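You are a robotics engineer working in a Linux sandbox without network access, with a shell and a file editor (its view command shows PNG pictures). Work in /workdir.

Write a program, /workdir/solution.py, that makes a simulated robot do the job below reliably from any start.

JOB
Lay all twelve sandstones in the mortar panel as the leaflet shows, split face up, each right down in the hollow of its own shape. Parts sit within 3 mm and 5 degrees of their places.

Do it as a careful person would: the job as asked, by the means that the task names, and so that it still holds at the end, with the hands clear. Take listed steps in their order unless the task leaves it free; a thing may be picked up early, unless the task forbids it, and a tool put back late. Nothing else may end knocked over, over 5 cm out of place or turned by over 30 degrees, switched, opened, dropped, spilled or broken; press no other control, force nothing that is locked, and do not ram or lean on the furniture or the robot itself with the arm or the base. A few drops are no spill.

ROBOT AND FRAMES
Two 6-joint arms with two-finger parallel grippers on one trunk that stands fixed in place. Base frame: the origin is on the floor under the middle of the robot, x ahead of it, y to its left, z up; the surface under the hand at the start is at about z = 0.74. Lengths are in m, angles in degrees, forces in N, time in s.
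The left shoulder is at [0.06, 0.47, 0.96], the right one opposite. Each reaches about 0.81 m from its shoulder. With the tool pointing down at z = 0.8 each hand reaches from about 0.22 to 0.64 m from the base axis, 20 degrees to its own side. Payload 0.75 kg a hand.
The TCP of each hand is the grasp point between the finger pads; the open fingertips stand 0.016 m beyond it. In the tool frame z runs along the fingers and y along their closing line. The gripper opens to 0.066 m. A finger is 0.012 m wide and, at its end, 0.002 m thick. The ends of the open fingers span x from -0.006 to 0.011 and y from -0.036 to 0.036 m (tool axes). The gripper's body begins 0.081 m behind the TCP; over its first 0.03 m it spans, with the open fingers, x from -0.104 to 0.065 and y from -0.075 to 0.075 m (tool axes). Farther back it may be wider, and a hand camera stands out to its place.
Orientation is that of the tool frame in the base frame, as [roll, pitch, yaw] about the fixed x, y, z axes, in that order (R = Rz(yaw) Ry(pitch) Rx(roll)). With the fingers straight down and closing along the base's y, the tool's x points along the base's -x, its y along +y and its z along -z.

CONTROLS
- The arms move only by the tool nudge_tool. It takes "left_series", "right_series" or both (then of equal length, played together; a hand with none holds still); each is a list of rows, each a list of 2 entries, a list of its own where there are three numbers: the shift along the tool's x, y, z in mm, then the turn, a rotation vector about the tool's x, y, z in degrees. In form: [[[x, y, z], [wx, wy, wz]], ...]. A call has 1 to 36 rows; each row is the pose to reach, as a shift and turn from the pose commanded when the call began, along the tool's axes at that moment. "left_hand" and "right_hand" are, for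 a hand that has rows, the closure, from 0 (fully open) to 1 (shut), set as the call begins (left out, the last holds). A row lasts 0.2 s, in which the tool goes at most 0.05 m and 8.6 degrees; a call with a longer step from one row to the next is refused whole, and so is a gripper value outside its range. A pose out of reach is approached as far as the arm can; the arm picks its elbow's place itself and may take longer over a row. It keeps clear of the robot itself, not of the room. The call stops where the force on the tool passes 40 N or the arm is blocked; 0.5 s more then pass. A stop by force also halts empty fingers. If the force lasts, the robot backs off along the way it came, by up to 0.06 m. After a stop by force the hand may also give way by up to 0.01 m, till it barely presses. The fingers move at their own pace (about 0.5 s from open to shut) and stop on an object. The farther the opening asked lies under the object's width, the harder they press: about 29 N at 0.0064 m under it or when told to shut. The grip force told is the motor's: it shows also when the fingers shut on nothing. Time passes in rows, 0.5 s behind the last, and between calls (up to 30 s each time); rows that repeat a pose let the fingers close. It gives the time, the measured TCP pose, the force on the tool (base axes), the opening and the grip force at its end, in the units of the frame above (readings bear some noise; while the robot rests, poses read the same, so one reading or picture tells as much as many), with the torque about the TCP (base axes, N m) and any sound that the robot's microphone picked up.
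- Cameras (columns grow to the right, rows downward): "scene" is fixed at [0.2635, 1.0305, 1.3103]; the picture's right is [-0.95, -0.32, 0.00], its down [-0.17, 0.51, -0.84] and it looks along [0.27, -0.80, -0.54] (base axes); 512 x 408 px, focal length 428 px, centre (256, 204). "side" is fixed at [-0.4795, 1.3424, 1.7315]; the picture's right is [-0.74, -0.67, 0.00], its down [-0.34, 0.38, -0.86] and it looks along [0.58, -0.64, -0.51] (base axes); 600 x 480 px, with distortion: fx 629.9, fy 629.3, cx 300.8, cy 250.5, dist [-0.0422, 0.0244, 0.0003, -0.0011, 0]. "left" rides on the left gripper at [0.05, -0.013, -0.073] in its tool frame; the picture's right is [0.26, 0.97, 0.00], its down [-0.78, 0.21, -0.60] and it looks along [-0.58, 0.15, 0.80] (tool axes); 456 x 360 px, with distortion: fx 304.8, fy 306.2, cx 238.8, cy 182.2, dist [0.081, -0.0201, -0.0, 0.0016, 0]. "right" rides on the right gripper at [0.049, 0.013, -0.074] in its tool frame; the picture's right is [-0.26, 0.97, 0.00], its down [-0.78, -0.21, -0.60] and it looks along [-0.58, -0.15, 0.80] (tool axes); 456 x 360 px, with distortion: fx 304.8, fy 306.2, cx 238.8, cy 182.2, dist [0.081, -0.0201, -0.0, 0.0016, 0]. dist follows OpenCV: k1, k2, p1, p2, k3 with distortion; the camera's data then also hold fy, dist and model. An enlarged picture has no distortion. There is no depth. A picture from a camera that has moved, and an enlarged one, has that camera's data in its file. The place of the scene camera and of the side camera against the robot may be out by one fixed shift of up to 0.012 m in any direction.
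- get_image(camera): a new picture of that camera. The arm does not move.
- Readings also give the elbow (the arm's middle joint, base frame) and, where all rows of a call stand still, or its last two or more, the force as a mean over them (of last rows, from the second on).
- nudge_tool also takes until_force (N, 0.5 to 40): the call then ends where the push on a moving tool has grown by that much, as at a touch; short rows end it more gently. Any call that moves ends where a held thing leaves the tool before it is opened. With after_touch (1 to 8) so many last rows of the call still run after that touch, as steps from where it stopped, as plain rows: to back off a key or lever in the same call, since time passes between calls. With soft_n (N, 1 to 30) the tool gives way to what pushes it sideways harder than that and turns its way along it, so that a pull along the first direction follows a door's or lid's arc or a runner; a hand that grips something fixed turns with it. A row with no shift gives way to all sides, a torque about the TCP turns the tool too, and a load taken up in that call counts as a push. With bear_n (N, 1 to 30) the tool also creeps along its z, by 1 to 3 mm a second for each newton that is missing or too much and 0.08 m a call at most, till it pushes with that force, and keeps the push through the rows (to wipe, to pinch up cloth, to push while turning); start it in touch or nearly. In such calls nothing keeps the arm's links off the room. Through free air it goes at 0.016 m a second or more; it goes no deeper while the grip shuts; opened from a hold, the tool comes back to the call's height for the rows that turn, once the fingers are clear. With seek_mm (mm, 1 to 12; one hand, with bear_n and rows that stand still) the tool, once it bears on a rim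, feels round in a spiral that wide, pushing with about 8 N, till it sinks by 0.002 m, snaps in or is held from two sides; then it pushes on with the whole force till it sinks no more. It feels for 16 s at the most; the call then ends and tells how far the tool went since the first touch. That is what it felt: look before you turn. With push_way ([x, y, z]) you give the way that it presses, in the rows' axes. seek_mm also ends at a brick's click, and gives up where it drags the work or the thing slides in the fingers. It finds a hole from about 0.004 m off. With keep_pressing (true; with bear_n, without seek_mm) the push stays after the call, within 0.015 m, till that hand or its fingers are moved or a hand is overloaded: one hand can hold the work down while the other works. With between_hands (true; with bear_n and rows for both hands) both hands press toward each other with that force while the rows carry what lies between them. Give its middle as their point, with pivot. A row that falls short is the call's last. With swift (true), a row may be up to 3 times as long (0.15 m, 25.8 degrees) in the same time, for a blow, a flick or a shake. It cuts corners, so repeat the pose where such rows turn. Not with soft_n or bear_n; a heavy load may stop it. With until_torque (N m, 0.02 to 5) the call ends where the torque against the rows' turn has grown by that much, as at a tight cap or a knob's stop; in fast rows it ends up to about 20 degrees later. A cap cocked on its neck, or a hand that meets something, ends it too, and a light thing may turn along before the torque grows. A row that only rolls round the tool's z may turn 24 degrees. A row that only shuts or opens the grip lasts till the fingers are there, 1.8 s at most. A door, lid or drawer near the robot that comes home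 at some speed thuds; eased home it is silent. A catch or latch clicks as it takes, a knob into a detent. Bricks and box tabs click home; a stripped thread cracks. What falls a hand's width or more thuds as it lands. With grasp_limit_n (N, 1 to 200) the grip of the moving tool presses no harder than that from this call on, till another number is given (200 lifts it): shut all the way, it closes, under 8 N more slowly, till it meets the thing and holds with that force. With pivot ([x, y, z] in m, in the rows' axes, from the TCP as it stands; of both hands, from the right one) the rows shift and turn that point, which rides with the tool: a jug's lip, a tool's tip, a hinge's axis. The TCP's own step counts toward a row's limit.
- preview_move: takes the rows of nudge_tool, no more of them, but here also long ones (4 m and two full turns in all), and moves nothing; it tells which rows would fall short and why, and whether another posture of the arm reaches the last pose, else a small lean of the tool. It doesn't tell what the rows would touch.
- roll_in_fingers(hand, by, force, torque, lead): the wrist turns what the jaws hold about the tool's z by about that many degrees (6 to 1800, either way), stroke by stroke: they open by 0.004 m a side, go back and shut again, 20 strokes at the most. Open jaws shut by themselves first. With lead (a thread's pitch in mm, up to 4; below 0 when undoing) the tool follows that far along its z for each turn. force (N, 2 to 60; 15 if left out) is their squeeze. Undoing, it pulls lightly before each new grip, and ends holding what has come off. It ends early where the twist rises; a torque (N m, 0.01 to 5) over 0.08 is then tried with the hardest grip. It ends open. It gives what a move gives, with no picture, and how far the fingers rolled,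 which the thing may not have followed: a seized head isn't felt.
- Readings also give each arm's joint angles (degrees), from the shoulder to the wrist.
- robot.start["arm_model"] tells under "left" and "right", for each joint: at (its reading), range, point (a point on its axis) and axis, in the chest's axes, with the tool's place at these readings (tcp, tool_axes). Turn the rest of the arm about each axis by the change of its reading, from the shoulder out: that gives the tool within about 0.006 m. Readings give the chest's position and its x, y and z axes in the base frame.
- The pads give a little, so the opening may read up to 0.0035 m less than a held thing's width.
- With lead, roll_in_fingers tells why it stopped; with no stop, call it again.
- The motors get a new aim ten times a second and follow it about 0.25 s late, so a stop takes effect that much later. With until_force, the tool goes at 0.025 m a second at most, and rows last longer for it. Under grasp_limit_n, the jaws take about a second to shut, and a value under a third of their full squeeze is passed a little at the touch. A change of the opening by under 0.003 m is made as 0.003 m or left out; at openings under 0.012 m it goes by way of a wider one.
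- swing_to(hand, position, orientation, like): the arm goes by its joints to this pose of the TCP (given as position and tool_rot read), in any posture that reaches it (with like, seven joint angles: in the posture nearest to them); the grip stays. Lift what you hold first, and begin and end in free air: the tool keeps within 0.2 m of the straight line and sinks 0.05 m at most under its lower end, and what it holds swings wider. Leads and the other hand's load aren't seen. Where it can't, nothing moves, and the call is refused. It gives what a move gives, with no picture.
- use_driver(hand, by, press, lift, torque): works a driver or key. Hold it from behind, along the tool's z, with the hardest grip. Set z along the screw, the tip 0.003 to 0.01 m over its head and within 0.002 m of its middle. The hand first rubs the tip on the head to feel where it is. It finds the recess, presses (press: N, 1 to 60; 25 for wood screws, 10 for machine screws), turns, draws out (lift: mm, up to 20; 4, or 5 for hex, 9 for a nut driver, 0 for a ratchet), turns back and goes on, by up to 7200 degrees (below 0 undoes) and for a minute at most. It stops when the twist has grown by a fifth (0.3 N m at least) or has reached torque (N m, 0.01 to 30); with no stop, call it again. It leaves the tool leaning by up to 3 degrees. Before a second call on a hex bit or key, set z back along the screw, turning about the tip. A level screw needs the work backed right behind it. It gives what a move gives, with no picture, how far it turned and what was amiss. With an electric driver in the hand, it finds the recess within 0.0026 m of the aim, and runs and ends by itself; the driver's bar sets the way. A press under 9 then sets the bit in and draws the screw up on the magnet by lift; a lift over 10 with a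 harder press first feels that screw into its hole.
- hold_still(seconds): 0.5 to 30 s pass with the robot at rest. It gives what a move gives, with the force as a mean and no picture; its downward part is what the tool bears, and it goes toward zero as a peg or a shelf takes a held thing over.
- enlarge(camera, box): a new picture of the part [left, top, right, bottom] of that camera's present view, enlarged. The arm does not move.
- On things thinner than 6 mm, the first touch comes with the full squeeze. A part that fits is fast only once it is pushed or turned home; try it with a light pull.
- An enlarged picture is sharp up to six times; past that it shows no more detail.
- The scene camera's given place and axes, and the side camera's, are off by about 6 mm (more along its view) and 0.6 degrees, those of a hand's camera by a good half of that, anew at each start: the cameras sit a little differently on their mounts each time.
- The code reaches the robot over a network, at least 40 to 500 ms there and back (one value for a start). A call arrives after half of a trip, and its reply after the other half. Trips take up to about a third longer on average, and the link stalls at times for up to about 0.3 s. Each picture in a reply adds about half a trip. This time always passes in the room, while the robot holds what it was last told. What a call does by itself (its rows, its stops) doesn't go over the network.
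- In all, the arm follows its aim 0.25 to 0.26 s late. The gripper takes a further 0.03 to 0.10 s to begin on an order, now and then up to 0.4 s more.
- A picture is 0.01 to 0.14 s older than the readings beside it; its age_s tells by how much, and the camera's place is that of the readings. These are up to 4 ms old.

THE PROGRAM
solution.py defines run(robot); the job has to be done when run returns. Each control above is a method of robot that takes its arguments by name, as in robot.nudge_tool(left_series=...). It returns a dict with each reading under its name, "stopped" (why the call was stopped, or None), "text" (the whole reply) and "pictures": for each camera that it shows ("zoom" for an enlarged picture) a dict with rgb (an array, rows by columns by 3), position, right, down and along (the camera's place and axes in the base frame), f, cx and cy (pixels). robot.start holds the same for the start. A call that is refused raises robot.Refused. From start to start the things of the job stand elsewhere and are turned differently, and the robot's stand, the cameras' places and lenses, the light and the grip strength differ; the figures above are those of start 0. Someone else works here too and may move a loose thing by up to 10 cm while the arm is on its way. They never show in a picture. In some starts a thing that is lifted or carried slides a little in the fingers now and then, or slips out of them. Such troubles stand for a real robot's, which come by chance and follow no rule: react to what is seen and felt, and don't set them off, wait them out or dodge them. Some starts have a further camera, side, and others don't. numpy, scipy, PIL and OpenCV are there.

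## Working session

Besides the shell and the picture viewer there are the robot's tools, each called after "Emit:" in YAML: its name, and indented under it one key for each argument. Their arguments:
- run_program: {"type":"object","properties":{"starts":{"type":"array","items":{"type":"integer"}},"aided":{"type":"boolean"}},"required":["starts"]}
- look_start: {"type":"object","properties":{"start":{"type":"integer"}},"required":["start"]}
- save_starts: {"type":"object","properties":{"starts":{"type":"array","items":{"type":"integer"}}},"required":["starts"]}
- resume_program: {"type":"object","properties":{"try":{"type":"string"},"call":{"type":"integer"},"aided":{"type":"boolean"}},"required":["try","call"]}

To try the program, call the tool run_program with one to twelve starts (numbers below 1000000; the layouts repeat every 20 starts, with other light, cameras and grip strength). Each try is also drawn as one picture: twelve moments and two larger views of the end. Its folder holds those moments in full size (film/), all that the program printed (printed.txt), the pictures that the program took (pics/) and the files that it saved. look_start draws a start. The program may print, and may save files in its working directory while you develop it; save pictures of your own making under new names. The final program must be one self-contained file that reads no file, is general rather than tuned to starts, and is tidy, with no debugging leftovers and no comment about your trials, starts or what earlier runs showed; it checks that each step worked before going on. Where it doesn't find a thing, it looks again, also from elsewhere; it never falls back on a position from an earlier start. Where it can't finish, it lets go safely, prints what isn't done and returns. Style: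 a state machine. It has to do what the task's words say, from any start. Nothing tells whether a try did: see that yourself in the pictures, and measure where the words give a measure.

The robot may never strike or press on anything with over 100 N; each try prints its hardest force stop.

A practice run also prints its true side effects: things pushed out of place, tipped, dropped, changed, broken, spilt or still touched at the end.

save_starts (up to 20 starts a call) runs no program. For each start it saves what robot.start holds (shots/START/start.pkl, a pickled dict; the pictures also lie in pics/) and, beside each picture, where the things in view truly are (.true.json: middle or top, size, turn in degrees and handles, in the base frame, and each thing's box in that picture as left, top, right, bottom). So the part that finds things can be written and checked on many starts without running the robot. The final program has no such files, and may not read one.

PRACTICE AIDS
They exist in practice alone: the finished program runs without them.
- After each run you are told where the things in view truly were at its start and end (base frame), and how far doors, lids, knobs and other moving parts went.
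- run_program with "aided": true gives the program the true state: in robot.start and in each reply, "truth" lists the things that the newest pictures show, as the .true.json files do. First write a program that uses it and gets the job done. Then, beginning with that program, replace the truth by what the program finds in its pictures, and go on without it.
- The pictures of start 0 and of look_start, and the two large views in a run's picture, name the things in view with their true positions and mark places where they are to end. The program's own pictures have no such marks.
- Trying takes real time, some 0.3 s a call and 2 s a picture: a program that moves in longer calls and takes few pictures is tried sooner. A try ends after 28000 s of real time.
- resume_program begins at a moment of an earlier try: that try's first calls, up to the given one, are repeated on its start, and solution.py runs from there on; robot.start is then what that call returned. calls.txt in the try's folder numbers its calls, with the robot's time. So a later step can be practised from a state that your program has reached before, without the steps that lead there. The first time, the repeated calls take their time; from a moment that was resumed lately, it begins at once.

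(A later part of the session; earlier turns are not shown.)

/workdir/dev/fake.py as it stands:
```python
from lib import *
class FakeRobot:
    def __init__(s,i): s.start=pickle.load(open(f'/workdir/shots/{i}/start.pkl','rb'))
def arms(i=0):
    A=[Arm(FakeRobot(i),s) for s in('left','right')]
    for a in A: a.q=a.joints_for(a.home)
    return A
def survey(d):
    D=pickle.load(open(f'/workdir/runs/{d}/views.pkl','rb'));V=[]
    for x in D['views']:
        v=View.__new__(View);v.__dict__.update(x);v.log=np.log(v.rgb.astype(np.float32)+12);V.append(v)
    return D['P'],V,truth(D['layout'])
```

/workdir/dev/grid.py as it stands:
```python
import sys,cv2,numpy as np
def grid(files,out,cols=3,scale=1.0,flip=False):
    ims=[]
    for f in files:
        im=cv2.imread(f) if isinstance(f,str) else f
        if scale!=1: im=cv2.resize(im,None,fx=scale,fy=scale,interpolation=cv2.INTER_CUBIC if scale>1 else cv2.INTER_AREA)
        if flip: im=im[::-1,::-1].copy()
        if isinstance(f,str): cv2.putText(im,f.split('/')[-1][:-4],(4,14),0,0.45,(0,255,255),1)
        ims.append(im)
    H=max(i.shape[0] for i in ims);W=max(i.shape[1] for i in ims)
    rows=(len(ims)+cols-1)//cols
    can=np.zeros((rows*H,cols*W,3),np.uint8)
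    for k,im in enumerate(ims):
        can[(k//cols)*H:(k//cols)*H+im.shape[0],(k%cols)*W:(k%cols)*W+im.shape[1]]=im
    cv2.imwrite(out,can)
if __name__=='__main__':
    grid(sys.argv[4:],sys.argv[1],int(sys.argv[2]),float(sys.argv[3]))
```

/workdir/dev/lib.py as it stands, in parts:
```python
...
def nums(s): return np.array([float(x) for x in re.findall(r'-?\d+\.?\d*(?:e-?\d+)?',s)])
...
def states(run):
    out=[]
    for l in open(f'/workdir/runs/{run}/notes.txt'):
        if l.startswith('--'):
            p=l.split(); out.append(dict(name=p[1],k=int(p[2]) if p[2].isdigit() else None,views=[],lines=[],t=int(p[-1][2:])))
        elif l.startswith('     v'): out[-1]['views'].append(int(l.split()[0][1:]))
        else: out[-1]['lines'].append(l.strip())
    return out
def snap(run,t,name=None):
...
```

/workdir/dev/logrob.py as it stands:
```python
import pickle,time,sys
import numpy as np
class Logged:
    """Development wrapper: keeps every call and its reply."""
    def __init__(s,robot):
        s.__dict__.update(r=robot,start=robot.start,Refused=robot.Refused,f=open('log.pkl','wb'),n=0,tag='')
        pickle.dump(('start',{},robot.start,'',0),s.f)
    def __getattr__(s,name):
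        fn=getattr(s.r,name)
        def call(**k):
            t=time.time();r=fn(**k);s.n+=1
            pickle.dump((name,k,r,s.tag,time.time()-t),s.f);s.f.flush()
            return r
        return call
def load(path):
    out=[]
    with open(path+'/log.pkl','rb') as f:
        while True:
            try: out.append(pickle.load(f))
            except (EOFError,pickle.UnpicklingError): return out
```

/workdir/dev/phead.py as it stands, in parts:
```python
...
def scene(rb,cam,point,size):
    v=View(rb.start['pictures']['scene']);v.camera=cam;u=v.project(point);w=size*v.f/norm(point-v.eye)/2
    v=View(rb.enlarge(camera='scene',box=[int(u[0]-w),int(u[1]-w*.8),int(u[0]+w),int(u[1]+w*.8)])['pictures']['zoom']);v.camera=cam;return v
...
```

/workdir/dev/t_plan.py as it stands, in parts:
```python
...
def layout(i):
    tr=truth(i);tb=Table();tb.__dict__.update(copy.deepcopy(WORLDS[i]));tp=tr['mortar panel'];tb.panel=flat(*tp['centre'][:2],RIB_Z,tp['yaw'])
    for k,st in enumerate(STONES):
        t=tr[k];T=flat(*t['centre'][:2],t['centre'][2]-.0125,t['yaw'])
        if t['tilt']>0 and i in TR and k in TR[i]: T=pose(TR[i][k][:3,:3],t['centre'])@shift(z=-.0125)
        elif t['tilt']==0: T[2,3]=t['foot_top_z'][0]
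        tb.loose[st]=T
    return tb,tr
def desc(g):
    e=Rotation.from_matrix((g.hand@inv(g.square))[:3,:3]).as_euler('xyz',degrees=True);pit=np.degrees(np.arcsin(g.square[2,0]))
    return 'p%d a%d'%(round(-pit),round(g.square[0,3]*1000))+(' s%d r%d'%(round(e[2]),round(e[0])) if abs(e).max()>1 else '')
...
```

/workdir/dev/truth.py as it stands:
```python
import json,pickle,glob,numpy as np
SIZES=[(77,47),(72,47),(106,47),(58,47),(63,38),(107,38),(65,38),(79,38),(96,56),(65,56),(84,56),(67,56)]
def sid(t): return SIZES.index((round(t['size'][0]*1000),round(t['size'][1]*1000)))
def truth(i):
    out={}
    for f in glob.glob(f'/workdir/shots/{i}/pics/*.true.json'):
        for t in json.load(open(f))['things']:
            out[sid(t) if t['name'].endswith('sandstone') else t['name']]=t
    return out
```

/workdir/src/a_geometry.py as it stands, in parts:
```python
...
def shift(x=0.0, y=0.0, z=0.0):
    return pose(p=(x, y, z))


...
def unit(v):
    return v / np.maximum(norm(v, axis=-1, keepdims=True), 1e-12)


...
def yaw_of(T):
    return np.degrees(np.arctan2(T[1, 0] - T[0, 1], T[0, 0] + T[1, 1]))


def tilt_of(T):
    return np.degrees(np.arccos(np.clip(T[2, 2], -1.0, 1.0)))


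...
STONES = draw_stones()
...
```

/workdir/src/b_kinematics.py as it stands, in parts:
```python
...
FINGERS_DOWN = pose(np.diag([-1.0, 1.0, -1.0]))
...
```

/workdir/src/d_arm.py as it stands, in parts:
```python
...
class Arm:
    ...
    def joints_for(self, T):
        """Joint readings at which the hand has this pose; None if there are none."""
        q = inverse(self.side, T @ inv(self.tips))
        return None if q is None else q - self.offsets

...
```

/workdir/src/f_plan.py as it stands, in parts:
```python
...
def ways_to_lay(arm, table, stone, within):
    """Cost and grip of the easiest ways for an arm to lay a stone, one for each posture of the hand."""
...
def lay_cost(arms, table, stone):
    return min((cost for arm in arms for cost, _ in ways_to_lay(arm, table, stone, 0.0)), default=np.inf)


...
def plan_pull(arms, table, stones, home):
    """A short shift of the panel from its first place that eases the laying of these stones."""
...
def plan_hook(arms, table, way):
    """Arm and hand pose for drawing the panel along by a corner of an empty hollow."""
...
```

View /workdir/view/a.png

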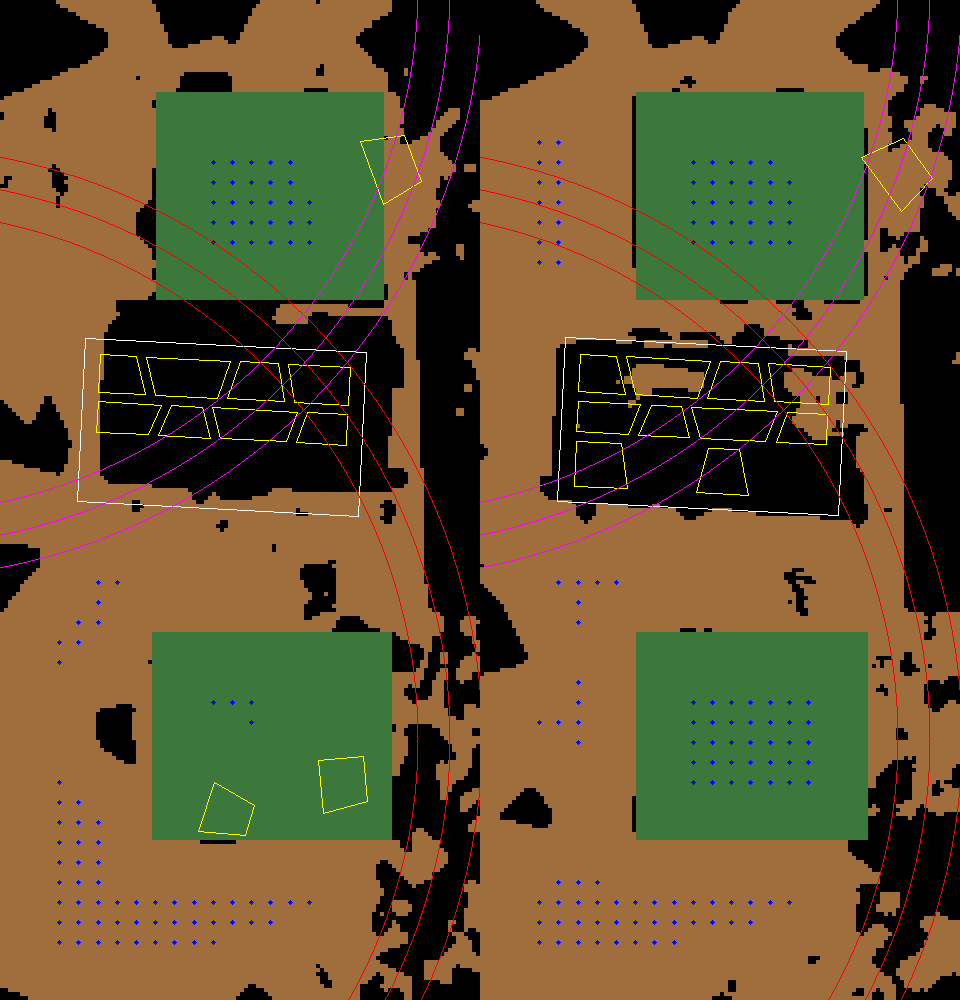

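```bash
cd /workdir; grep -v "^     v" runs/021_start28/notes.txt | awk '/-- inspect 10/{f=1} f' | cut -c1-200 | head -70; echo ......; grep -v "^     v" runs/021_start28/notes.txt | tail -95 | head -70 | cut -c1-200
```

```text
-- inspect 10 left t=2566
   found 10 0.79 [ 683.  -244.2  745.8] yaw 70 tilt 11
-- plan 10 right t=2588
-- push 10 right t=2588
   push [ 659.1 -289.6  765.1] [ 652.8 -265.6  765.1] [16.2 59.3 48.3  1.4 58.4 -6.4] to [ 685.  -235.6  740. ] 54.73210356774439
   pushing [1.  0.5 2. ] [-2.4, -0.3, 1.6]
   pushed [ 3.1 -1.6  3.6] [10.3, 2.5, -1.6]
-- inspect 10 right t=2615
   found 10 0.85 [ 688.1 -236.4  745.6] yaw 56 tilt 9
-- plan 10 right t=2640
-- pick 10 right t=2640
   grip right p44 a-6 h18 cost 3.7 fetch 0.066 [ 10.3  66.4  42.3  40.6  54.  -64.5]
   pre 0.86 0.81 56 col 0.7 [ 0.1  0.2 -0.5  0.3  2.6  2.2]
   down [ 0.2 -0.2 -0.   0.3 -0.1  0.4] [2.4, 1.0, 1.6]
   shut -0.1 [ 0.2 -0.2 -0.   0.3 -0.3  0.3]
   hold 0.61 0.62 51 col 1.3 [ 2.3  2.3 -1.4  1.2  0.1  2.6] open -0.1
-- carry 10 right t=2664
   lay cost inf [ -1.7 -46.3   2.2  -7.5  -1.   15.1]
-- set_down 10 right t=2664
   set down at False
   put [-0.5 -0.3  0.1  1.3 -2.5  3. ]
-- choose 10 right t=2675
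-- inspect 10 right t=2675
   found 10 0.83 [ 694.2 -239.3  746.4] yaw 55 tilt 10
-- plan 10 right t=2695
-- pick 10 right t=2695
   grip right p48 a-6 h18 cost 4.3 fetch 0.066 [  9.3  66.2  44.3  45.6  51.5 -68.1]
   pre 0.90 0.86 57 col 1.6 [ 0.1 -0.2 -0.5  0.6  1.8  1.1]
   down [ 0.  -0.2  0.4  0.9  0.7  0.3] [-9.5, -0.7, 2.0]
   shut -0.4 [ 0.  -0.3  0.3  1.5 -0.3  0.2]
   hold 0.65 0.65 33 col 2.2 [ 0.3  2.5 -1.5  1.4 -0.7  1.8] open -0.4
-- carry 10 right t=2713
   lay cost inf [  0.3 -50.5   1.5  -7.1  -0.8  16. ]
-- set_down 10 right t=2713
   set down at False
   put [ 0.1 -0.4  0.   0.3  0.2  0.6]
-- choose 10 right t=2724
-- inspect 10 right t=2724
   found 10 0.82 [ 698.5 -241.9  746.6] yaw 54 tilt 9
-- plan 10 right t=2741
-- pick 10 right t=2741
   grip right p48 a-6 h18 cost 4.3 fetch 0.066 [  9.4  66.2  44.2  44.9  50.5 -67.6]
   pre 0.85 0.82 60 col 1.6 [-0.1 -0.4  0.6  1.9  0.7  0.6]
   down [-0.1 -0.1  0.1  0.4 -0.4  1.6] [0.6, 0.3, 1.5]
   shut -0.4 [ 0.1 -0.4  0.   0.7 -0.3  1.4]
   hold 0.64 0.66 46 col 1.0 [ 1.3  0.9 -1.3  0.8 -0.1  2.4] open -0.4
-- carry 10 right t=2759
   lay cost inf [ -0.7 -48.9   1.8  -6.6  -1.1  16.8]
-- set_down 10 right t=2759
   set down at False
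   put [-0.1 -0.6 -0.2  1.8 -0.7  1.3]
-- choose 10 right t=2770
-- inspect 10 right t=2770
   found 10 0.90 [ 702.8 -242.7  745. ] yaw 54 tilt 9
-- plan 10 right t=2788
-- pick 10 right t=2788
   grip right p48 a-6 h18 cost 4.3 fetch 0.066 [  8.6  67.4  43.1  47.8  50.7 -69.4]
   pre 0.86 0.82 59 col 1.7 [-0.4  0.4  0.1  0.5  2.1  1.9]
   down [ 0.2  0.2 -0.2 -0.5  0.7 -2. ] [2.3, 0.4, 1.0]
   shut -0.4 [ 0.3  0.1 -0.1 -0.1  1.  -2.3]
   hold 0.72 0.72 28 col 1.6 [-0.3  2.8 -1.5  0.7 -0.8  1.8] open -0.4
-- carry 10 right t=2812
   lay cost inf [  0.9 -50.8   1.3  -7.8  -0.9  13.6]
-- set_down 10 right t=2812
   set down at False
   put [-0.1 -0.5  0.2  1.2 -0.2  1.3]
-- choose 10 right t=2824
-- inspect 10 right t=2824
   found 10 0.84 [ 707.5 -244.8  743.6] yaw 55 tilt 7
-- plan 10 right t=2847
......
   found 8 0.86 [ 490.8 -153.   750.9] yaw 0 tilt 3
-- plan 8 right t=3804
-- pick 8 right t=3804
   grip right p0 a0 h11 cost 0.0 fetch 0.066 [35.8 50.  66.2  0.3 64.7 33.3]
   pre 0.97 0.97 44 col 2.7 [-0.1  0.1  0.  -1.4  2.6  0.6]
   down [-0.1  0.2 -0.  -0.8  0.2 -0.8] [1.1, -0.2, 1.0]
   shut -0.4 [-0.   0.1 -0.  -0.6 -0.  -1.4]
   hold 0.88 0.83 39 col 2.8 [ 0.2  0.2 -0.4  0.  -0.2 -0.1] open -0.4
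-- carry 8 right t=3820
   lay cost inf [-0.1 -0.1  0.2 -0.9 -0.6 10.3]
-- set_down 8 right t=3820
   set down at (array([ 0.3, -0.1,  0.7]), np.float64(90.0), np.float64(0.0))
   hold 0.94 0.93 39 col 2.1 [-0.2 -0.5  0.   0.3 -0.1  0.3] open -0.4
   put [ 0.2  0.1  0.1 -1.   1.9 -1.7]
-- choose 8 right t=3841
-- inspect 8 right t=3841
   found 8 0.83 [ 292.9 -125.   739.5] yaw 90 tilt 0
-- plan 8 left t=3868
-- pick 8 left t=3868
   grip left p-16 a0 h16 cost 0.4 lay 0.066 [ -65.1   62.4   44.1  -11.1   59.8 -157. ]
   pre 0.92 0.89 54 col 0.7 [-0.   0.  -0.   0.9  0.5  0.1]
   down [ 0.1  0.3  0.1 -0.8  1.   1.2] [0.3, -0.7, -2.9]
   shut -0.4 [-0.   0.4  0.  -1.7  0.2  4.3]
   hold 0.87 0.85 42 col 1.2 [-0.4 -0.  -0.1  1.  -0.2 -0.1] open -0.4
-- carry 8 left t=3896
   lay cost 0.0 [ 0.2 16.   0.1 -1.2 -0.7 17.6]
   bow 0.14 -0.015 0.799
-- align 8 left t=3916
   hold 0.86 0.85 43 col 2.6 [-0.2 -0.1  0.   0.7 -0.1 -0.2] open -0.4
   panel 0.94 0.91 50 [-0.  -0.  -0.   1.3 -1.3  0.3]
-- insert 8 left t=3916
   over [ 0.1 -0.1  0.  -0.3 -0.2 16.6]
   in [-0.  -0.2  0.2 -0.1 -0.9 -1.8] [0.0, -0.8, 1.0]
-- check 8 left t=3932
   panel 0.84 0.80 156 [-0.   0.  -0.   1.6 -1.7  0.1]
   panel 0.86 0.80 99 [ 0.3 -0.1  0.1  0.6 -2.  -0.7]
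   seat 8 0.90 0.84 112 col 1.6 [-0.3 -0.   0.  -1.   0.2 -2.1] top -1.9
-- choose 8 left t=3942
-- inspect 10 left t=3942
   found 10 0.91 [ 709.9 -240.6  744.5] yaw 53 tilt 8
-- plan 10 right t=3961
-- pick 10 right t=3961
   grip right p51 a-6 h18 cost 4.8 fetch 0.066 [  8.6  67.1  45.5  53.   46.7 -74. ]
   pre 0.91 0.89 56 col 2.0 [-0.   0.3  0.1  0.6  1.9  1.5]
   down [ 0.2 -0.1 -0.4 -0.4 -0.8 -0.5] [0.3, -0.1, 1.6]
   shut -0.4 [ 0.3 -0.1 -0.3 -0.4 -0.6 -0.6]
   hold 0.66 0.66 25 col 2.7 [-0.   2.9  0.3  0.5 -0.   2.3] open -0.4
-- carry 10 right t=3988
   lay cost inf [ -0.1 -53.9  -0.3  -7.7  -1.3  14.7]
-- set_down 10 right t=3988
   set down at (array([ 0.3, -0.2,  0.7]), np.float64(-90.00000000000001), np.float64(0.0))
   bow 0.14 0.045 0.799
   hold 0.68 0.68 26 col 5.9 [-0.1 -2.5 -0.7  0.3 -0.5  1.1] open -0.4
   put [ 0.4 -1.1  0.1  0.5 -0.9  1.1]
-- choose 10 right t=4017
-- inspect 10 right t=4017
   found 10 0.85 [ 291.8 -173.   741.1] yaw -89 tilt 0
-- plan 10 left t=4037
-- pick 10 left t=4037
   grip left p-30 a0 h17 cost 1.6 lay 0.066 [ -65.4   63.8   44.8  -19.7   45.2 -152. ]
   pre 0.82 0.81 51 col 0.4 [ 0.1 -0.  -0.   0.9 -1.1 -1.5]
   down [ 0.3  0.   0.1 -0.5  2.4 -0.2] [4.9, -10.3, -2.8]
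   shut -0.4 [ 0.  -0.2 -0.  -0.4  1.9  0. ]
   hold 0.88 0.83 38 col 0.6 [ 0.2 -1.6 -0.1 -0.8 -0.2 -0.7] open -0.4
-- carry 10 left t=4057
   lay cost 0.0 [  45.4   -0.1 -174.1    0.1   -1.3   17.1]
-- align 10 left t=4068
   hold 0.79 0.66 38 col 1.6 [ 0.2 -0.   0.  -0.7  0.   0.2] open -0.4
   panel 0.92 0.91 29 [ 0.1 -0.   0.1 -0.9 -0.5 -0.3]
-- insert 10 left t=4068
```

```bash
cd /workdir; grep -v "^     v" runs/021_start27/notes.txt | awk '/-- inspect 3/{f=1} f' | cut -c1-170 | grep -v "found\|pre \|down \[\|shut\|put \|-- choose\|-- plan\|-- inspect" | head -120; python - <<'E'
import json,glob,collections
d=collections.defaultdict(list)
for f in sorted(glob.glob('/workdir/shots/*/pics/*scene.true.json')):
    J=json.load(open(f)); J=J if isinstance(J,list) else J.get('things',J)
    for t in J:
        n=t.get('name')
        if 'sandstone' not in n and 'board' not in n and 'panel' not in n and 'leaflet' not in n: print(f.split('/')[3],n,t.get('middle') or t.get('top'),t.get('size'))
E
```

```text
-- pick 3 right t=661
   grip right p0 a0 h11 cost 0.0 fetch 0.066 [  39.1   33.3   98.8   -0.2   46.9 -130.1]
   hold 0.82 0.79 48 col 3.1 [-0.8 -1.4  0.1  1.  -0.5 -0.7] open -0.8
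-- carry 3 right t=684
   lay cost inf [ 0.4  0.7 -0.   0.8  1.2 10.9]
-- set_down 3 right t=684
   set down at (array([ 0.3, -0.2,  0.7]), np.float64(-90.00000000000001), np.float64(0.0))
   hold 0.89 0.87 48 col 2.9 [-0.8 -0.5 -0.1  0.3 -0.3  0.1] open -0.8
-- pick 3 left t=738
   grip left p44 a-7 h18 cost 3.8 lay 0.066 [-61.5  60.3  58.2 -44.8  27.6  61.2]
   hold 0.71 0.72 43 col 1.9 [ 0.9  1.1  1.4 -0.9  0.8  0.7] open -0.8
-- carry 3 left t=770
   lay cost 1.8 [ -0.7 -44.5  -0.5  -6.    0.8  17.4]
-- align 3 left t=781
   hold 0.75 0.75 42 col 3.0 [ 0.2  1.5  0.2 -0.8  0.1  0.2] open -0.8
   panel 0.65 0.49 41 [ 0.1  0.2 -0.1  2.8  0.8  0.1]
-- set_down 3 left t=781
   set down at (array([ 0.3, -0.1,  0.7]), np.float64(-120.00000000000001), np.float64(0.0))
   hold 0.65 0.65 42 col 1.4 [ 0.3  0.5  0.3  0.2  0.1 -0.3] open -0.8
-- pick 3 left t=819
   grip left p44 a-7 h18 cost 3.8 lay 0.066 [-50.5  56.3  66.3 -55.1  53.3 102. ]
   hold 0.70 0.70 42 col 2.0 [-0.3  2.3  0.2 -0.9  0.1  0.9] open -0.8
-- carry 3 left t=837
   lay cost 1.1 [  0.1 -45.2  -0.2  -5.9   0.9  19.2]
-- align 3 left t=848
   hold 0.63 0.64 43 col 2.3 [ 0.1  0.9  0.4 -0.3  0.2  0.5] open -0.8
   panel 0.72 0.59 41 [-0.1  0.1  0.2  2.7  0.1  0.2]
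-- insert 3 left t=848
   over [ 0.2 -0.2 -0.4  1.4 -0.7 19.3]
   in [ 0.1 -0.8 -0.3  1.7  2.7  9.5] [-3.6, 7.4, 8.1]
-- align 3 left t=866
   hold 0.68 0.68 42 col 3.5 [ 0.   0.9 -0.1 -0.6 -0.1  0.3] open -0.8
   panel 0.64 0.50 44 [-0.   0.2  0.   2.7  0.4  0.5]
-- set_down 3 left t=866
   set down at (array([ 0.3, -0. ,  0.7]), np.float64(-120.00000000000001), np.float64(0.0))
   hold 0.66 0.66 44 col 1.7 [-0.1 -0.6  0.7  1.   0.2 -0.4] open -0.8
-- pick 3 left t=902
   grip left p44 a-6 h18 cost 3.7 lay 0.066 [-48.8  53.1  73.7 -57.4  51.9 107.1]
   hold 0.71 0.71 42 col 1.9 [ 0.4  2.2  0.3 -0.7  0.4  0.8] open -0.8
-- carry 3 left t=924
   lay cost 1.2 [ -0.2 -45.1  -0.1  -6.8   0.9  18. ]
-- align 3 left t=935
   hold 0.70 0.70 40 col 1.7 [-0.1  1.5 -0.1 -0.7 -0.   0.5] open -0.8
   panel 0.66 0.52 43 [-0.1  0.2  0.1  2.7  0.4  0.4]
-- set_down 3 left t=935
   set down at (array([ 0.3, -0. ,  0.7]), np.float64(-120.00000000000001), np.float64(0.0))
   hold 0.69 0.70 42 col 1.9 [0.3 0.3 0.3 0.1 0.2 0. ] open -0.8
-- pick 3 left t=973
   grip left p44 a-7 h18 cost 3.8 lay 0.066 [-48.9  52.6  74.5 -57.6  51.7 107.3]
   hold 0.71 0.72 43 col 1.5 [ 0.2  2.   0.5 -0.7  0.3  0.7] open -0.8
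-- carry 3 left t=999
   lay cost inf [ -0.2 -45.   -0.2  -7.    0.9  16.6]
-- set_down 3 left t=999
   set down at (array([ 0.3, -0.1,  0.7]), np.float64(-120.00000000000001), np.float64(0.0))
   hold 0.68 0.68 42 col 2.5 [ 0.5  0.9  0.6 -0.3  0.3  0.3] open -0.8
   bow 0.14 -0.007 0.838
-- pick 3 left t=1038
   grip left p44 a-7 h18 cost 3.8 lay 0.066 [-50.4  55.6  67.9 -55.7  52.6 102.7]
   hold 0.67 0.66 42 col 2.5 [-0.   2.   0.6 -0.3  0.4  1. ] open -0.8
-- carry 3 left t=1064
   lay cost 1.0 [ -0.1 -45.   -0.3  -8.1   0.8  18.6]
-- align 3 left t=1075
   hold 0.71 0.71 42 col 2.0 [ 0.   0.8 -0.   0.  -0.1  0.5] open -0.8
   panel 0.71 0.55 46 [-0.1  0.1  0.1  2.9  0.3  0.5]
-- insert 3 left t=1075
   over [ 0.  -0.1 -0.1  0.6 -0.5 17.7]
   in [ 0.2 -0.7  0.1  1.8  1.6  8.5] [-12.6, 10.8, 9.5]
-- align 3 left t=1088
   hold 0.65 0.66 42 col 2.7 [ 0.3  0.4  0.3 -0.2  0.3  0.4] open -0.8
   panel 0.70 0.55 46 [-0.1  0.2  0.2  2.6  0.3  0.3]
-- set_down 3 left t=1088
   set down at (array([0.3, 0. , 0.7]), np.float64(-120.00000000000001), np.float64(0.0))
   hold 0.65 0.65 43 col 1.8 [ 0.1 -1.2  0.6  1.3  0.3 -0.3] open -0.8
-- pick 3 left t=1125
   grip left p44 a-7 h18 cost 3.8 lay 0.066 [-44.8  42.6  96.5 -64.7  48.3 122.9]
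   hold 0.64 0.64 44 col 1.3 [ 0.5 -0.2  1.2  1.2  0.5  0.9] open -0.8
-- carry 3 left t=1148
   lay cost 1.5 [ -0.4 -43.9  -0.5  -8.6   0.9  15.8]
-- align 3 left t=1158
   hold 0.69 0.70 42 col 2.8 [-0.   1.8 -0.  -1.3  0.2  1. ] open -0.8
   panel 0.75 0.62 43 [-0.2  0.   0.2  2.8  0.3  0.2]
-- set_down 3 left t=1158
   set down at (array([0.3, 0. , 0.7]), np.float64(-120.00000000000001), np.float64(0.0))
   hold 0.65 0.66 44 col 2.4 [ 0.2 -0.7  0.7  0.7  0.3  0.1] open -0.8
-- pick 3 left t=1194
   grip left p44 a-7 h18 cost 3.8 lay 0.066 [-44.7  42.7  96.4 -64.5  48.5 123. ]
   hold 0.64 0.64 43 col 1.6 [0.4 0.8 0.5 0.6 0.5 0.8] open -0.8
-- carry 3 left t=1214
   lay cost 1.2 [ -0.3 -44.4  -0.2  -7.7   0.9  18.7]
-- align 3 left t=1224
   hold 0.59 0.60 41 col 1.5 [ 0.2  2.   0.4 -0.6  0.3  0.2] open -0.8
   panel 0.68 0.52 45 [-0.   0.2  0.1  2.8  0.5  0.4]
-- insert 3 left t=1224
   over [ 0.3 -0.  -0.2 -0.5  1.  18.7]
   in [ 0.4 -0.6 -0.4  0.6  2.   9.5] [-10.3, 10.8, 8.2]
-- align 3 left t=1236
   hold 0.68 0.70 40 col 2.8 [-0.3  1.9 -0.1 -1.3 -0.   0.4] open -0.8
   panel 0.70 0.55 41 [-0.1  0.1  0.2  2.6  0.2  0.5]
-- set_down 3 left t=1236
   set down at (array([ 0.3, -0.1,  0.7]), np.float64(-120.00000000000001), np.float64(0.0))
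   hold 0.63 0.64 41 col 2.3 [ 0.1  0.3  0.1  0.2  0.  -0.3] open -0.8
-- pick 3 left t=1274
   grip left p44 a-7 h18 cost 3.8 lay 0.066 [-50.2  56.4  66.2 -55.1  53.6 102.3]
   hold 0.69 0.69 43 col 2.5 [0.5 1.6 1.  0.6 0.5 0.6] open -0.8
-- carry 3 left t=1293
   lay cost inf [ -0.4 -44.8  -0.4  -8.3   0.9  16. ]
-- set_down 3 left t=1293
   set down at (array([ 0.3, -0.1,  0.7]), np.float64(-120.00000000000001), np.float64(0.0))
   hold 0.62 0.62 42 col 2.3 [0.1 1.  0.5 0.2 0.3 0.3] open -0.8
-- pick 3 left t=1332
   grip left p44 a-7 h18 cost 3.8 lay 0.066 [-51.9  59.9  58.9 -53.2  54.5  97.1]
   hold 0.69 0.70 42 col 2.1 [ 0.5  2.1  1.  -1.7  0.4 -0. ] open -0.8
-- carry 3 left t=1362
   lay cost inf [ -0.4 -45.   -0.4  -6.7   0.9  16.6]
-- set_down 3 left t=1362
   set down at (array([ 0.3, -0.1,  0.7]), np.float64(-120.00000000000001), np.float64(0.0))
   hold 0.69 0.68 42 col 2.2 [ 0.1  1.2  0.5 -1.   0.3  0. ] open -0.8
-- pick 3 left t=1395
   grip left p44 a-7 h18 cost 3.8 lay 0.066 [-51.8  60.1  58.6 -53.1  54.6  97.1]
   hold 0.68 0.68 41 col 2.2 [ 0.3  2.1  0.5 -2.   0.3  0.5] open -0.8
0 teal t-shirt None None
1 teal t-shirt None None
11 teal t-shirt None None
12 teal t-shirt None None
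14 teal t-shirt None None
15 teal t-shirt None None
16 teal t-shirt None None
17 teal t-shirt None None
18 teal t-shirt None None
2 teal t-shirt None None
3 teal t-shirt None None
4 teal t-shirt None None
5 teal t-shirt None None
6 teal t-shirt None None
8 teal t-shirt None None
9 teal t-shirt None None
```

```bash
cd /workdir; grep -n "pull" runs/021_start27/notes.txt | head; cat > dev/t_lay27.py <<'E'
from lib import *
run=sys.argv[1]
j=snap(run,int(sys.argv[2])); tb=j.table
print('panel',tb.panel[:3,3]*1000,yaw_of(tb.panel),[a.offsets for a in j.arms])
for k,st in enumerate(STONES):
    o=[]
    for a in j.arms:
        w=sorted(ways_to_lay(a,tb,st,3.),key=lambda w:w[0])
        o.append(a.side+' '+' '.join('%.1f %s q%s'%(c,desc(g),np.round(a.joints_for(tb.panel@st.seat@g.hand)).astype(int)) for c,g in w[:2]))
    print(k,(tb.panel@st.seat)[:2,3]*1000,' | '.join(o))
hard=[s for s in STONES if s not in tb.laid and lay_cost(j.arms,tb,s)>1]
print(plan_pull(j.arms,tb,hard,j.panel_home))
E
cd dev; python t_lay27.py 021_start27 300; cat t_plan.py; cat t_moved.py; cat mkworlds.py; for r in ../runs/0{11,15,17,21}_*; do echo $(basename $r) $(grep -c "^-- pull_panel" $r/notes.txt) $(grep -c "^-- set_down" $r/notes.txt) $(grep -c "^-- insert" $r/notes.txt) $(grep "grip .* lay " $r/notes.txt | awk '{print $3}' | sed 's/p//;s/-//' | sort -n | tail -2); done
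```

```text
panel [502.86 137.82 766.  ] -87.74788609776863 [array([-0.59,  0.31, -0.39,  1.29,  0.31, -0.52]), array([-0.26,  0.06, -0.17,  0.15,  1.13,  3.01])]
0 [557.65 260.02] left 0.0 p0 a0 h16 q[-23  50  65  -1  65  65] 0.0 p0 a0 h16 q[ -22   49   66   -1   65 -114] | right 
1 [558.58 181.96] left 0.0 p0 a0 h16 q[-30  60  45  -1  75  58] 0.0 p0 a0 h16 q[ -29   58   48   -1   74 -121] | right 
2 [564.78  94.03] left 0.9 p-16 a-6 h16 q[ -31   63   39  -16   69 -119] 1.0 p24 a0 h17 q[-30  61  45 -24  62  67] | right 
3 [565.95  10.07] left 6.1 p44 a-7 h18 q[-31  68  39 -46  54  78] 6.2 p48 a-7 h18 q[-30  67  43 -53  52  84] | right 
4 [501.68 265.41] left 0.0 p0 a0 h16 q[-25  40  84  -1  56  63] 0.0 p0 a0 h16 q[ -24   40   85   -1   55 -116] | right 
5 [506.61 177.44] left 0.0 p0 a0 h16 q[-33  49  67  -1  64  55] 0.0 p0 a0 h16 q[ -32   48   69   -1   63 -125] | right 
6 [507.58  91.82] left 0.0 p0 a0 h16 q[ -39   61   42   -1   77 -131] 0.1 p8 a0 h16 q[-38  57  51  -8  67  52] | right 
7 [512.69  17.93] left 1.0 p-24 a0 h17 q[ -38   60   47  -23   57 -121] 1.0 p24 a0 h17 q[-39  62  45 -22  59  57] | right 2.8 p-30 a6 h17 q[ 40  66  39  27  58 113] 3.0 p35 a6 h17 q[ 39  65  42  34  55 -72]
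8 [444.76 247.07] left 0.0 p0 a0 h16 q[-30  34  97  -1  49  58] 0.0 p0 a0 h16 q[ -29   33   98   -1   49 -121] | right 
9 [444.92 164.5 ] left 0.0 p0 a0 h16 q[-38  41  82  -1  57  50] 0.0 p0 a0 h16 q[ -37   40   83   -1   56 -130] | right 
10 [451.6   90.19] left 0.0 p0 a0 h16 q[-44  51  62  -1  66  44] 0.0 p0 a0 h16 q[ -43   50   65   -1   65 -136] | right 3.4 p40 a6 h17 q[ 47  64  46  39  46 -70] 3.7 p35 a6 h17 q[ 48  66  39  30  51 -62]
11 [452.56  10.71] left 0.1 p-8 a0 h16 q[ -47   60   46   -7   68 -137] 0.1 p8 a0 h16 q[-47  62  42  -7  71  42] | right 0.4 p-16 a0 h16 q[ 47  59  48  13  61 127] 0.4 p16 a0 h16 q[ 47  61  44  12  63 -53]
[-0.03  0.01  0.  ]
from fake import *
import time
TR=pickle.load(open('/workdir/view/tr.pkl','rb'))
A=arms()
for a in A: a.offsets[:]=0
WORLDS=pickle.load(open('/workdir/view/worlds.pkl','rb'))
def layout(i):
    tr=truth(i);tb=Table();tb.__dict__.update(copy.deepcopy(WORLDS[i]));tp=tr['mortar panel'];tb.panel=flat(*tp['centre'][:2],RIB_Z,tp['yaw'])
    for k,st in enumerate(STONES):
        t=tr[k];T=flat(*t['centre'][:2],t['centre'][2]-.0125,t['yaw'])
        if t['tilt']>0 and i in TR and k in TR[i]: T=pose(TR[i][k][:3,:3],t['centre'])@shift(z=-.0125)
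        elif t['tilt']==0: T[2,3]=t['foot_top_z'][0]
        tb.loose[st]=T
    return tb,tr
def desc(g):
    e=Rotation.from_matrix((g.hand@inv(g.square))[:3,:3]).as_euler('xyz',degrees=True);pit=np.degrees(np.arcsin(g.square[2,0]))
    return 'p%d a%d'%(round(-pit),round(g.square[0,3]*1000))+(' s%d r%d'%(round(e[2]),round(e[0])) if abs(e).max()>1 else '')
if __name__=='__main__':
  for i in map(int,sys.argv[1:]):
    tb,tr=layout(i);t=time.time();o=[];L=[]
    for k,st in enumerate(STONES):
        L.append(lay_cost(A,tb,st));p=plan_pick(A,tb,st,DETOUR_COST)
        if p is None: o.append('%d:NONE(t%d)'%(k,tr[k]['tilt']))
        else:
            a,g,op=p;d=g in grips(st,True)
            if g.cost>3 or op<.066: o.append('%d:%s%s[%s%s]'%(k,a.side[0],'D' if d else 'f',desc(g),'' if op==.066 else ' o%d'%(op*1000)))
            else: o.append('%d:%s%s'%(k,a.side[0],'D' if d else 'f'))
        del tb.loose[st];tb.laid.append(st)
    print(i,'%.0fs'%(time.time()-t),'lay',np.round(L,1).tolist(),'\n     ',' '.join(o),flush=True)
from t_plan import *
cv2.setNumThreads(1)
WORLDS=pickle.load(open('/workdir/view/worlds.pkl','rb'))
def world(i):
    tb,tr=layout(i); tb.__dict__.update(copy.deepcopy(WORLDS[i])); b=tr.get('second stone board',dict(centre=[.54,-.16],yaw=-92))
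    B=Prism(rectangle(.128,.143),0,.012); T=flat(*b['centre'][:2],TABLE_Z,b['yaw'])
    return tb,lambda p:(BOARD_Z if B.distance(T,[[p[0],p[1],.745]])[0]<0 else TABLE_Z) if p[1]<tb.panel[1,3] else on_map(tb.ground,p[None])[0]
def attempt(tb,height,st,dz,rooms=3):
    pushes=[]; log=''
    while True:
        pp=plan_pick(A,tb,st,DETOUR_COST); P=tb.loose[st]; arm=min(A,key=lambda a:norm(SHOULDER[a.side]-P[:3,3]))
        cost=np.inf if pp is None else pp[1].cost
        if cost>PUSH_COST+2*len(pushes) and len(pushes)<8:
            s=plan_push(arm,tb,st,pushes)
            if s: pushes.append(s[0][0]); E=s[1]; tb.loose[st]=levelled(E,height(E[:3,3])+dz); log+=' push->%d,%d,%d'%(E[0,3]*1000,E[1,3]*1000,yaw_of(E)); continue
        if cost>CLEAR_COST and rooms:
            o=neighbours(arm,tb,st)[:1]
            if o:
                o=o[0]; rooms-=1; p2=plan_pick(A,tb,o,DETOUR_COST); log+=' -%d'%STONES.index(o); pushes=[]
                if p2 is None: log+='(NOPICK)'; del tb.loose[o]; continue
                p2[0].q=p2[0].joints_for(raised(tb.loose[o]@p2[1].hand,.03)); del tb.loose[o]
                d=plan_set_down(p2[0],A,tb,o,inv(p2[1].square),True)
                if d is None: log+='(NOSPOT)'
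                else: tb.loose[o]=levelled(d,TABLE_Z); log+='(%d,%d)'%tuple(d[:2,3]*1000)
                continue
        return pp,log
def trial(i,k,rng,run=True):
    tb,height=world(i); st=STONES[k]
    for j in range(k): del tb.loose[STONES[j]]; tb.laid.append(STONES[j])
    T0=tb.loose[st]
    for _ in range(100):
        a=rng.uniform(0,360); p=T0[:3,3]+rng.uniform(.05,.09)*rot(Z,a)@X; T=flat(p[0],p[1],height(p),yaw_of(T0))
        pts=apply(T,np.concatenate([np.linspace(a,b,8) for a,b in zip(st.top,np.roll(st.top,-1,0))])-.015*Z)
        if all(b.distance(U,pts).min()>.004 for b,U in tb.bodies(st)) and tb.room_to_surroundings(pts)>0 and max(height(q) for q in pts)<=height(p): break
    else: return
    dz=rng.uniform(-.004,.003); tb.loose[st]=raised(T,dz)
    if not run: return tb,height,dz
    r0=min(bearing(a,p)[1] for a in A)
    pp,log=attempt(tb,height,st,dz); P=tb.loose[st]
    res='FAIL' if pp is None else '%s %s %.0f'%(pp[0].side[0],desc(pp[1]),pp[1].cost)
    if pp and pp[1] not in grips(st,True):
        pp[0].q=pp[0].joints_for(raised(P@pp[1].hand,.03)); del tb.loose[st]
        d=plan_set_down(pp[0],A,tb,st,inv(pp[1].square)); res+=' NOSPOT' if d is None else ' t%d'%tilt_of(d)
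    print(i,k,'%d,%d,%d yaw %d r %d'%(*(T[:3,3]*1000),yaw_of(T),r0*1000),log,'=>',res,flush=True)
if __name__=='__main__':
    seed=int(sys.argv[1]); rng=np.random.default_rng(seed)
    for n in range(int(sys.argv[2])): trial(n%20,int(rng.choice(eval(sys.argv[3]))),rng)
from lib import *
import os
W={}
for d in sorted(glob.glob('/workdir/runs/01[157]_*')):
    r=os.path.basename(d); S=[s for s in states(r) if s['name']=='survey']
    if not S: continue
    V=load_views(r); views=[asview(V[n]) for n in S[0]['views']]; i=int(r[9:])%20
    tb=Table(); tp=truth(i)['mortar panel']; tb.panel=flat(*tp['centre'][:2],RIB_Z,tp['yaw']); tb.draw_maps(views)
    W[i]=dict(bare=tb.bare,ground=tb.ground,leaflet=tb.leaflet); print(r,np.array(tb.leaflet)*1000,(tb.ground>TABLE_Z).sum()*25e-6)
pickle.dump(W,open('/workdir/view/worlds.pkl','wb'))
011_start1 0 8 13 16 35
011_start10 0 8 12 8 24
011_start13 0 9 15 16 24
011_start14 1 6 11 30 30
011_start3 0 6 13 30 30
011_start4 0 8 12 30 40
011_start5 0 5 14 16 35
011_start6 1 6 11 30 40
011_start7 1 7 13 30 30
011_start8 3 8 28 44 44
015_start11 0 7 12 16 24
015_start12 0 5 12 24 30
015_start15 0 0 0
015_start16 0 7 12 16 40
015_start17 0 5 12 16 30
015_start18 0 6 12 8 8
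015_start19 0 6 17 16 35
015_start9 0 5 12 8 40
017_start15 0 7 12 40 44
017_start20 0 8 12 16 35
017_start21 0 9 12 16 35
017_start22 0 6 14 16 40
017_start23 0 7 12 30 30
017_start26 1 5 12 24 40
017_start33 0 7 12 16 16
017_start34 1 6 11 30 30
021_start24 0 8 14 30 40
021_start25 0 6 12 30 35
021_start27 0 21 16 44 44
021_start28 1 46 12 40 44
021_start32 0 5 12 24 24
021_start34 1 9 12 30 30
021_start38 0 6 12 8 8
021_start48 1 7 16 44 44
```

```bash
cd /workdir; grep -n "t=848" -A7 runs/021_start27/notes.txt | cut -c1-150 | head -30; sed -n 268,285p runs/021_start27/calls.txt | cut -c1-260; cat > dev/t_goal.py <<'E'
from lib import *
for run in sys.argv[1:]:
    S=states(run)
    for i,s in enumerate(S):
        if s['name']=='insert':
            l=[x for x in s['lines'] if x.startswith('in ')]
            if not l: continue
            v=nums(l[0]); j=snap(run,s['t'],'insert'); q=j.arm.joints_for(j.goal)
            if q[1]>64.5 or v[5]>3: print(run,s['k'],j.arm.side[0],'t',s['t'],'q',np.round(q,1),'pitch %.0f'%tilt_of(j.goal@FINGERS_DOWN),'in',v[3:6],v[6:],'->',S[i+1]['name'])
E
cd dev; python t_goal.py $(cd ../runs; ls -d 021_* 017_*)
```

```text
262:-- align 3 left t=848
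263-     v85 call 303
264-   hold 0.63 0.64 43 col 2.3 [ 0.1  0.9  0.4 -0.3  0.2  0.5] open -0.8
265-   panel 0.72 0.59 41 [-0.1  0.1  0.2  2.7  0.1  0.2]
266:-- insert 3 left t=848
267-   over [ 0.2 -0.2 -0.4  1.4 -0.7 19.3]
268-   in [ 0.1 -0.8 -0.3  1.7  2.7  9.5] [-3.6, 7.4, 8.1]
269--- align 3 left t=866
270-     v86 call 311
271-   hold 0.68 0.68 42 col 3.5 [ 0.   0.9 -0.1 -0.6 -0.1  0.3] open -0.8
272-   panel 0.64 0.50 44 [-0.   0.2  0.   2.7  0.4  0.5]
273--- set_down 3 left t=866
268 759.7 s nudge_tool
269 762.2 s nudge_tool
270 763.8 s nudge_tool
271 765.3 s nudge_tool
272 766.9 s nudge_tool
273 769.8 s nudge_tool
274 769.9 s enlarge
275 773.6 s nudge_tool
276 779.4 s nudge_tool
277 781.1 s nudge_tool
278 782.7 s enlarge
279 786.3 s nudge_tool
280 791.3 s nudge_tool
281 793.4 s nudge_tool
282 793.5 s enlarge
283 796.5 s nudge_tool
284 798.2 s nudge_tool
285 800.8 s nudge_tool
017_start15 1 l t 378 q [-32.2  64.7  35.2   5.9  83.3  58.6] pitch 9 in [-0.5 -1.1  1.5] [-4.7  3.1  6.3] -> check
017_start15 3 r t 594 q [ 33.2  67.9  40.6  47.3  53.7 -73.5] pitch 45 in [-0.1  2.8  1.3] [-5.9 -3.3  2.6] -> check
017_start20 3 l t 656 q [-27.9  66.5  31.2   1.2  70.7   3.1] pitch 13 in [0.7 0.3 0. ] [-5.9  2.7  4.2] -> check
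017_start21 3 l t 686 q [-29.6  65.9  39.5 -35.3  65.3  81.3] pitch 35 in [2.3 2.6 3.9] [-3.4  1.1  3.3] -> check
017_start22 3 l t 627 q [-29.7  65.1  43.7 -40.4  59.6  82.4] pitch 41 in [0.7 2.1 9. ] [-9.9  8.9  8.4] -> align
017_start22 3 l t 642 q [-29.8  65.5  42.6 -39.5  60.6  81.5] pitch 40 in [-3.2  1.5 -1.2] [-11.6   7.6   4.8] -> check
017_start22 11 l t 1518 q [-47.8  59.1  46.2   2.7  77.2  44.8] pitch 0 in [4.4 4.1 9.7] [-8.3  9.5  8. ] -> align
021_start24 0 l t 310 q [-43.1  64.3  43.4  26.   43.4 -53. ] pitch 37 in [-3.9 -1.2  5.6] [-1.5  2.3  6.1] -> align
021_start24 8 l t 1381 q [-30.7  59.8  46.    4.7  58.7 150.1] pitch 16 in [-3.2  3.5  8.6] [-7.4  2.8  8. ] -> align
021_start27 3 l t 848 q [-30.9  68.1  39.5 -48.6  53.6  79.5] pitch 46 in [1.7 2.7 9.5] [-3.6  7.4  8.1] -> align
021_start27 3 l t 1075 q [-30.8  67.9  39.8 -48.5  53.7  79.7] pitch 45 in [1.8 1.6 8.5] [-12.6  10.8   9.5] -> align
021_start27 3 l t 1224 q [-30.9  68.8  37.9 -48.1  54.6  78.7] pitch 45 in [0.6 2.  9.5] [-10.3  10.8   8.2] -> align
021_start27 3 l t 1698 q [-31.9  69.5  34.8 -41.3  56.4  74.2] pitch 41 in [0.4 2.  5.4] [-11.1   7.5   5.8] -> align
021_start27 3 l t 1780 q [-31.3  70.2  33.1 -41.6  58.1  72.8] pitch 41 in [ 0.9  0.3 -0.2] [-10.    6.9   2.2] -> check
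021_start28 0 l t 522 q [-48.9  69.4  37.1  42.   54.6 -76.7] pitch 45 in [-0.2  0.8  2.1] [-6.1  7.5  1.5] -> check
021_start32 1 l t 478 q [-38.6  65.3  33.6  -3.   83.7 121.7] pitch 1 in [ 0.1 -0.8 -0.4] [ 3.2 -3.2  5.4] -> check
021_start34 7 l t 1633 q [-46.   65.3  34.1  -4.   76.5  44.5] pitch 7 in [-0.9  0.2 -0.3] [-6.4  6.2  5.9] -> check
021_start48 0 l t 478 q [-47.4  64.5  44.2  35.9  49.8 -72.8] pitch 40 in [-3.6  0.3  6.7] [-6.9  6.3  6.1] -> align
021_start48 0 l t 493 q [-47.4  64.6  44.4  36.7  49.5 -73.8] pitch 41 in [-2.5  2.8  7.3] [-1.2  0.1  6.5] -> align
021_start48 0 l t 509 q [-47.5  66.5  39.8  33.6  53.4 -70.6] pitch 39 in [-2.5  3.2  7.6] [-8.9  7.8  5.7] -> align
021_start48 0 l t 526 q [-47.5  65.1  44.1  38.5  49.  -75.3] pitch 42 in [-3.7 -0.6  2.8] [-0.3  1.   3.3] -> check
021_start48 1 l t 643 q [-48.6  60.2  47.6  18.1  58.8 116.2] pitch 24 in [-1.2  0.8  7.9] [-14.2  13.3  11.3] -> align
```

```bash
cd /workdir/dev; export OMP_NUM_THREADS=1; cat > t_pull.py <<'E'
from t_plan import *
for i in map(int,sys.argv[1:]):
    tb,tr=layout(i)
    L=[lay_cost(A,tb,st) for st in STONES]; s='%d yaw %.0f %s max %.1f (%d) %s'%(i,yaw_of(tb.panel),np.round(tb.panel[:2,3]*1000),max(L),np.argmax(L),np.round(sorted(L)[-4:],1))
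    if max(L)>3.5:
        mv=plan_pull(A,tb,[st for st,c in zip(STONES,L) if c>1],tb.panel)
        if mv is not None:
            hook=plan_hook(A,tb,unit(mv)); tb.panel=shift(*mv)@tb.panel; L=[lay_cost(A,tb,st) for st in STONES]; s+=' pull %s hook %s -> %s'%(np.round(mv[:2]*1000),hook and hook[0].side,np.round(sorted(L)[-4:],1))
    print(s,flush=True)
E
python t_pull.py 0 1 2 3 4 5 6 7 8 9 > /tmp/a.txt & python t_pull.py 10 11 12 13 14 15 16 17 18 19 > /tmp/b.txt; wait; cat /tmp/a.txt /tmp/b.txt; sed -n 1,259p ../src/a_geometry.py | grep -n "seat\|HOLLOW\|RIB\|PANEL_\|CLEAR" 
```

```text
0 yaw -30 [483. 192.] max 0.4 (3) [0.  0.4 0.4 0.4]
1 yaw -94 [504. 186.] max 2.5 (3) [0.  0.1 0.2 2.5]
2 yaw -90 [500. 180.] max 2.3 (3) [0.  0.1 0.1 2.3]
3 yaw 17 [486. 139.] max 3.1 (11) [0.  0.4 0.4 3.1]
4 yaw 173 [500. 115.] max 3.9 (0) [0.5 0.5 1.9 3.9] pull [-28.  23.] hook left -> [0.1 0.1 0.8 1.4]
5 yaw 174 [480. 217.] max 0.4 (0) [0.  0.  0.1 0.4]
6 yaw -90 [500. 130.] max 8.3 (3) [0.1 1.  1.  8.3] pull [-34.  12.] hook left -> [0.  0.1 0.1 1.7]
7 yaw -87 [504. 138.] max 6.5 (3) [0.1 1.  1.  6.5] pull [-34.  12.] hook left -> [0.  0.1 0.1 1.6]
8 yaw -178 [501.  55.] max inf (0) [1.2 3.3 7.  inf] pull [-18.  31.] hook left -> [0.4 1.1 2.2 7.4]
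9 yaw -90 [500. 180.] max 2.3 (3) [0.  0.1 0.1 2.3]
10 yaw -5 [491. 190.] max 1.0 (11) [0.  0.2 0.4 1. ]
11 yaw -5 [475. 210.] max 0.4 (11) [0.  0.1 0.1 0.4]
12 yaw -159 [455. 135.] max 1.2 (0) [0.  0.1 0.1 1.2]
13 yaw -20 [474. 217.] max 0.4 (11) [0.  0.1 0.1 0.4]
14 yaw -90 [500. 130.] max 8.3 (3) [0.1 1.  1.  8.3] pull [-28.  23.] hook left -> [0.  0.1 0.1 1.7]
15 yaw -93 [501. 139.] max 5.3 (3) [0.1 0.9 1.  5.3] pull [-28.  23.] hook left -> [0.  0.1 0.1 1.4]
16 yaw -92 [503. 180.] max 2.8 (3) [0.  0.1 0.2 2.8]
17 yaw -90 [500. 180.] max 2.3 (3) [0.  0.1 0.1 2.3]
18 yaw -30 [457. 282.] max 0.0 (4) [0. 0. 0. 0.]
19 yaw 10 [493. 133.] max 3.7 (11) [0.1 0.4 0.6 3.7] pull [-34.  12.] hook left -> [0.  0.  0.1 1. ]
127:PANEL_HEIGHT = 0.026
128:RIB_Z = TABLE_Z + PANEL_HEIGHT
129:HOLLOW_DEPTH = 0.013
130:PANEL_OUTLINE = rectangle(0.176, 0.1025)
132:HALF_RIB, HALF_JOINT, SPLIT_RISE = 0.003, 0.006, 0.0006
164:RIB_EDGE, FRAME_EDGE, TOP_EDGE, FOOT_EDGE, CORNER_EDGE, FINGER_EDGE = range(6)
206:        self.seat = shift(*centre, -HOLLOW_DEPTH)
207:        self.hollow = inset(cell, HALF_RIB)
239:        super().__init__(PANEL_OUTLINE, -PANEL_HEIGHT, 0.0)
244:                self.edges.add(rim[k], rim[(k + 1) % 4], (wall, Z), RIB_EDGE, 0.008)
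248:            self.edges.add(border[n], border[k], (Z, Z), RIB_EDGE, 0.008)
257:    return PANEL.distance(panel, [[*point[:2], RIB_Z]])[0] < margin
```

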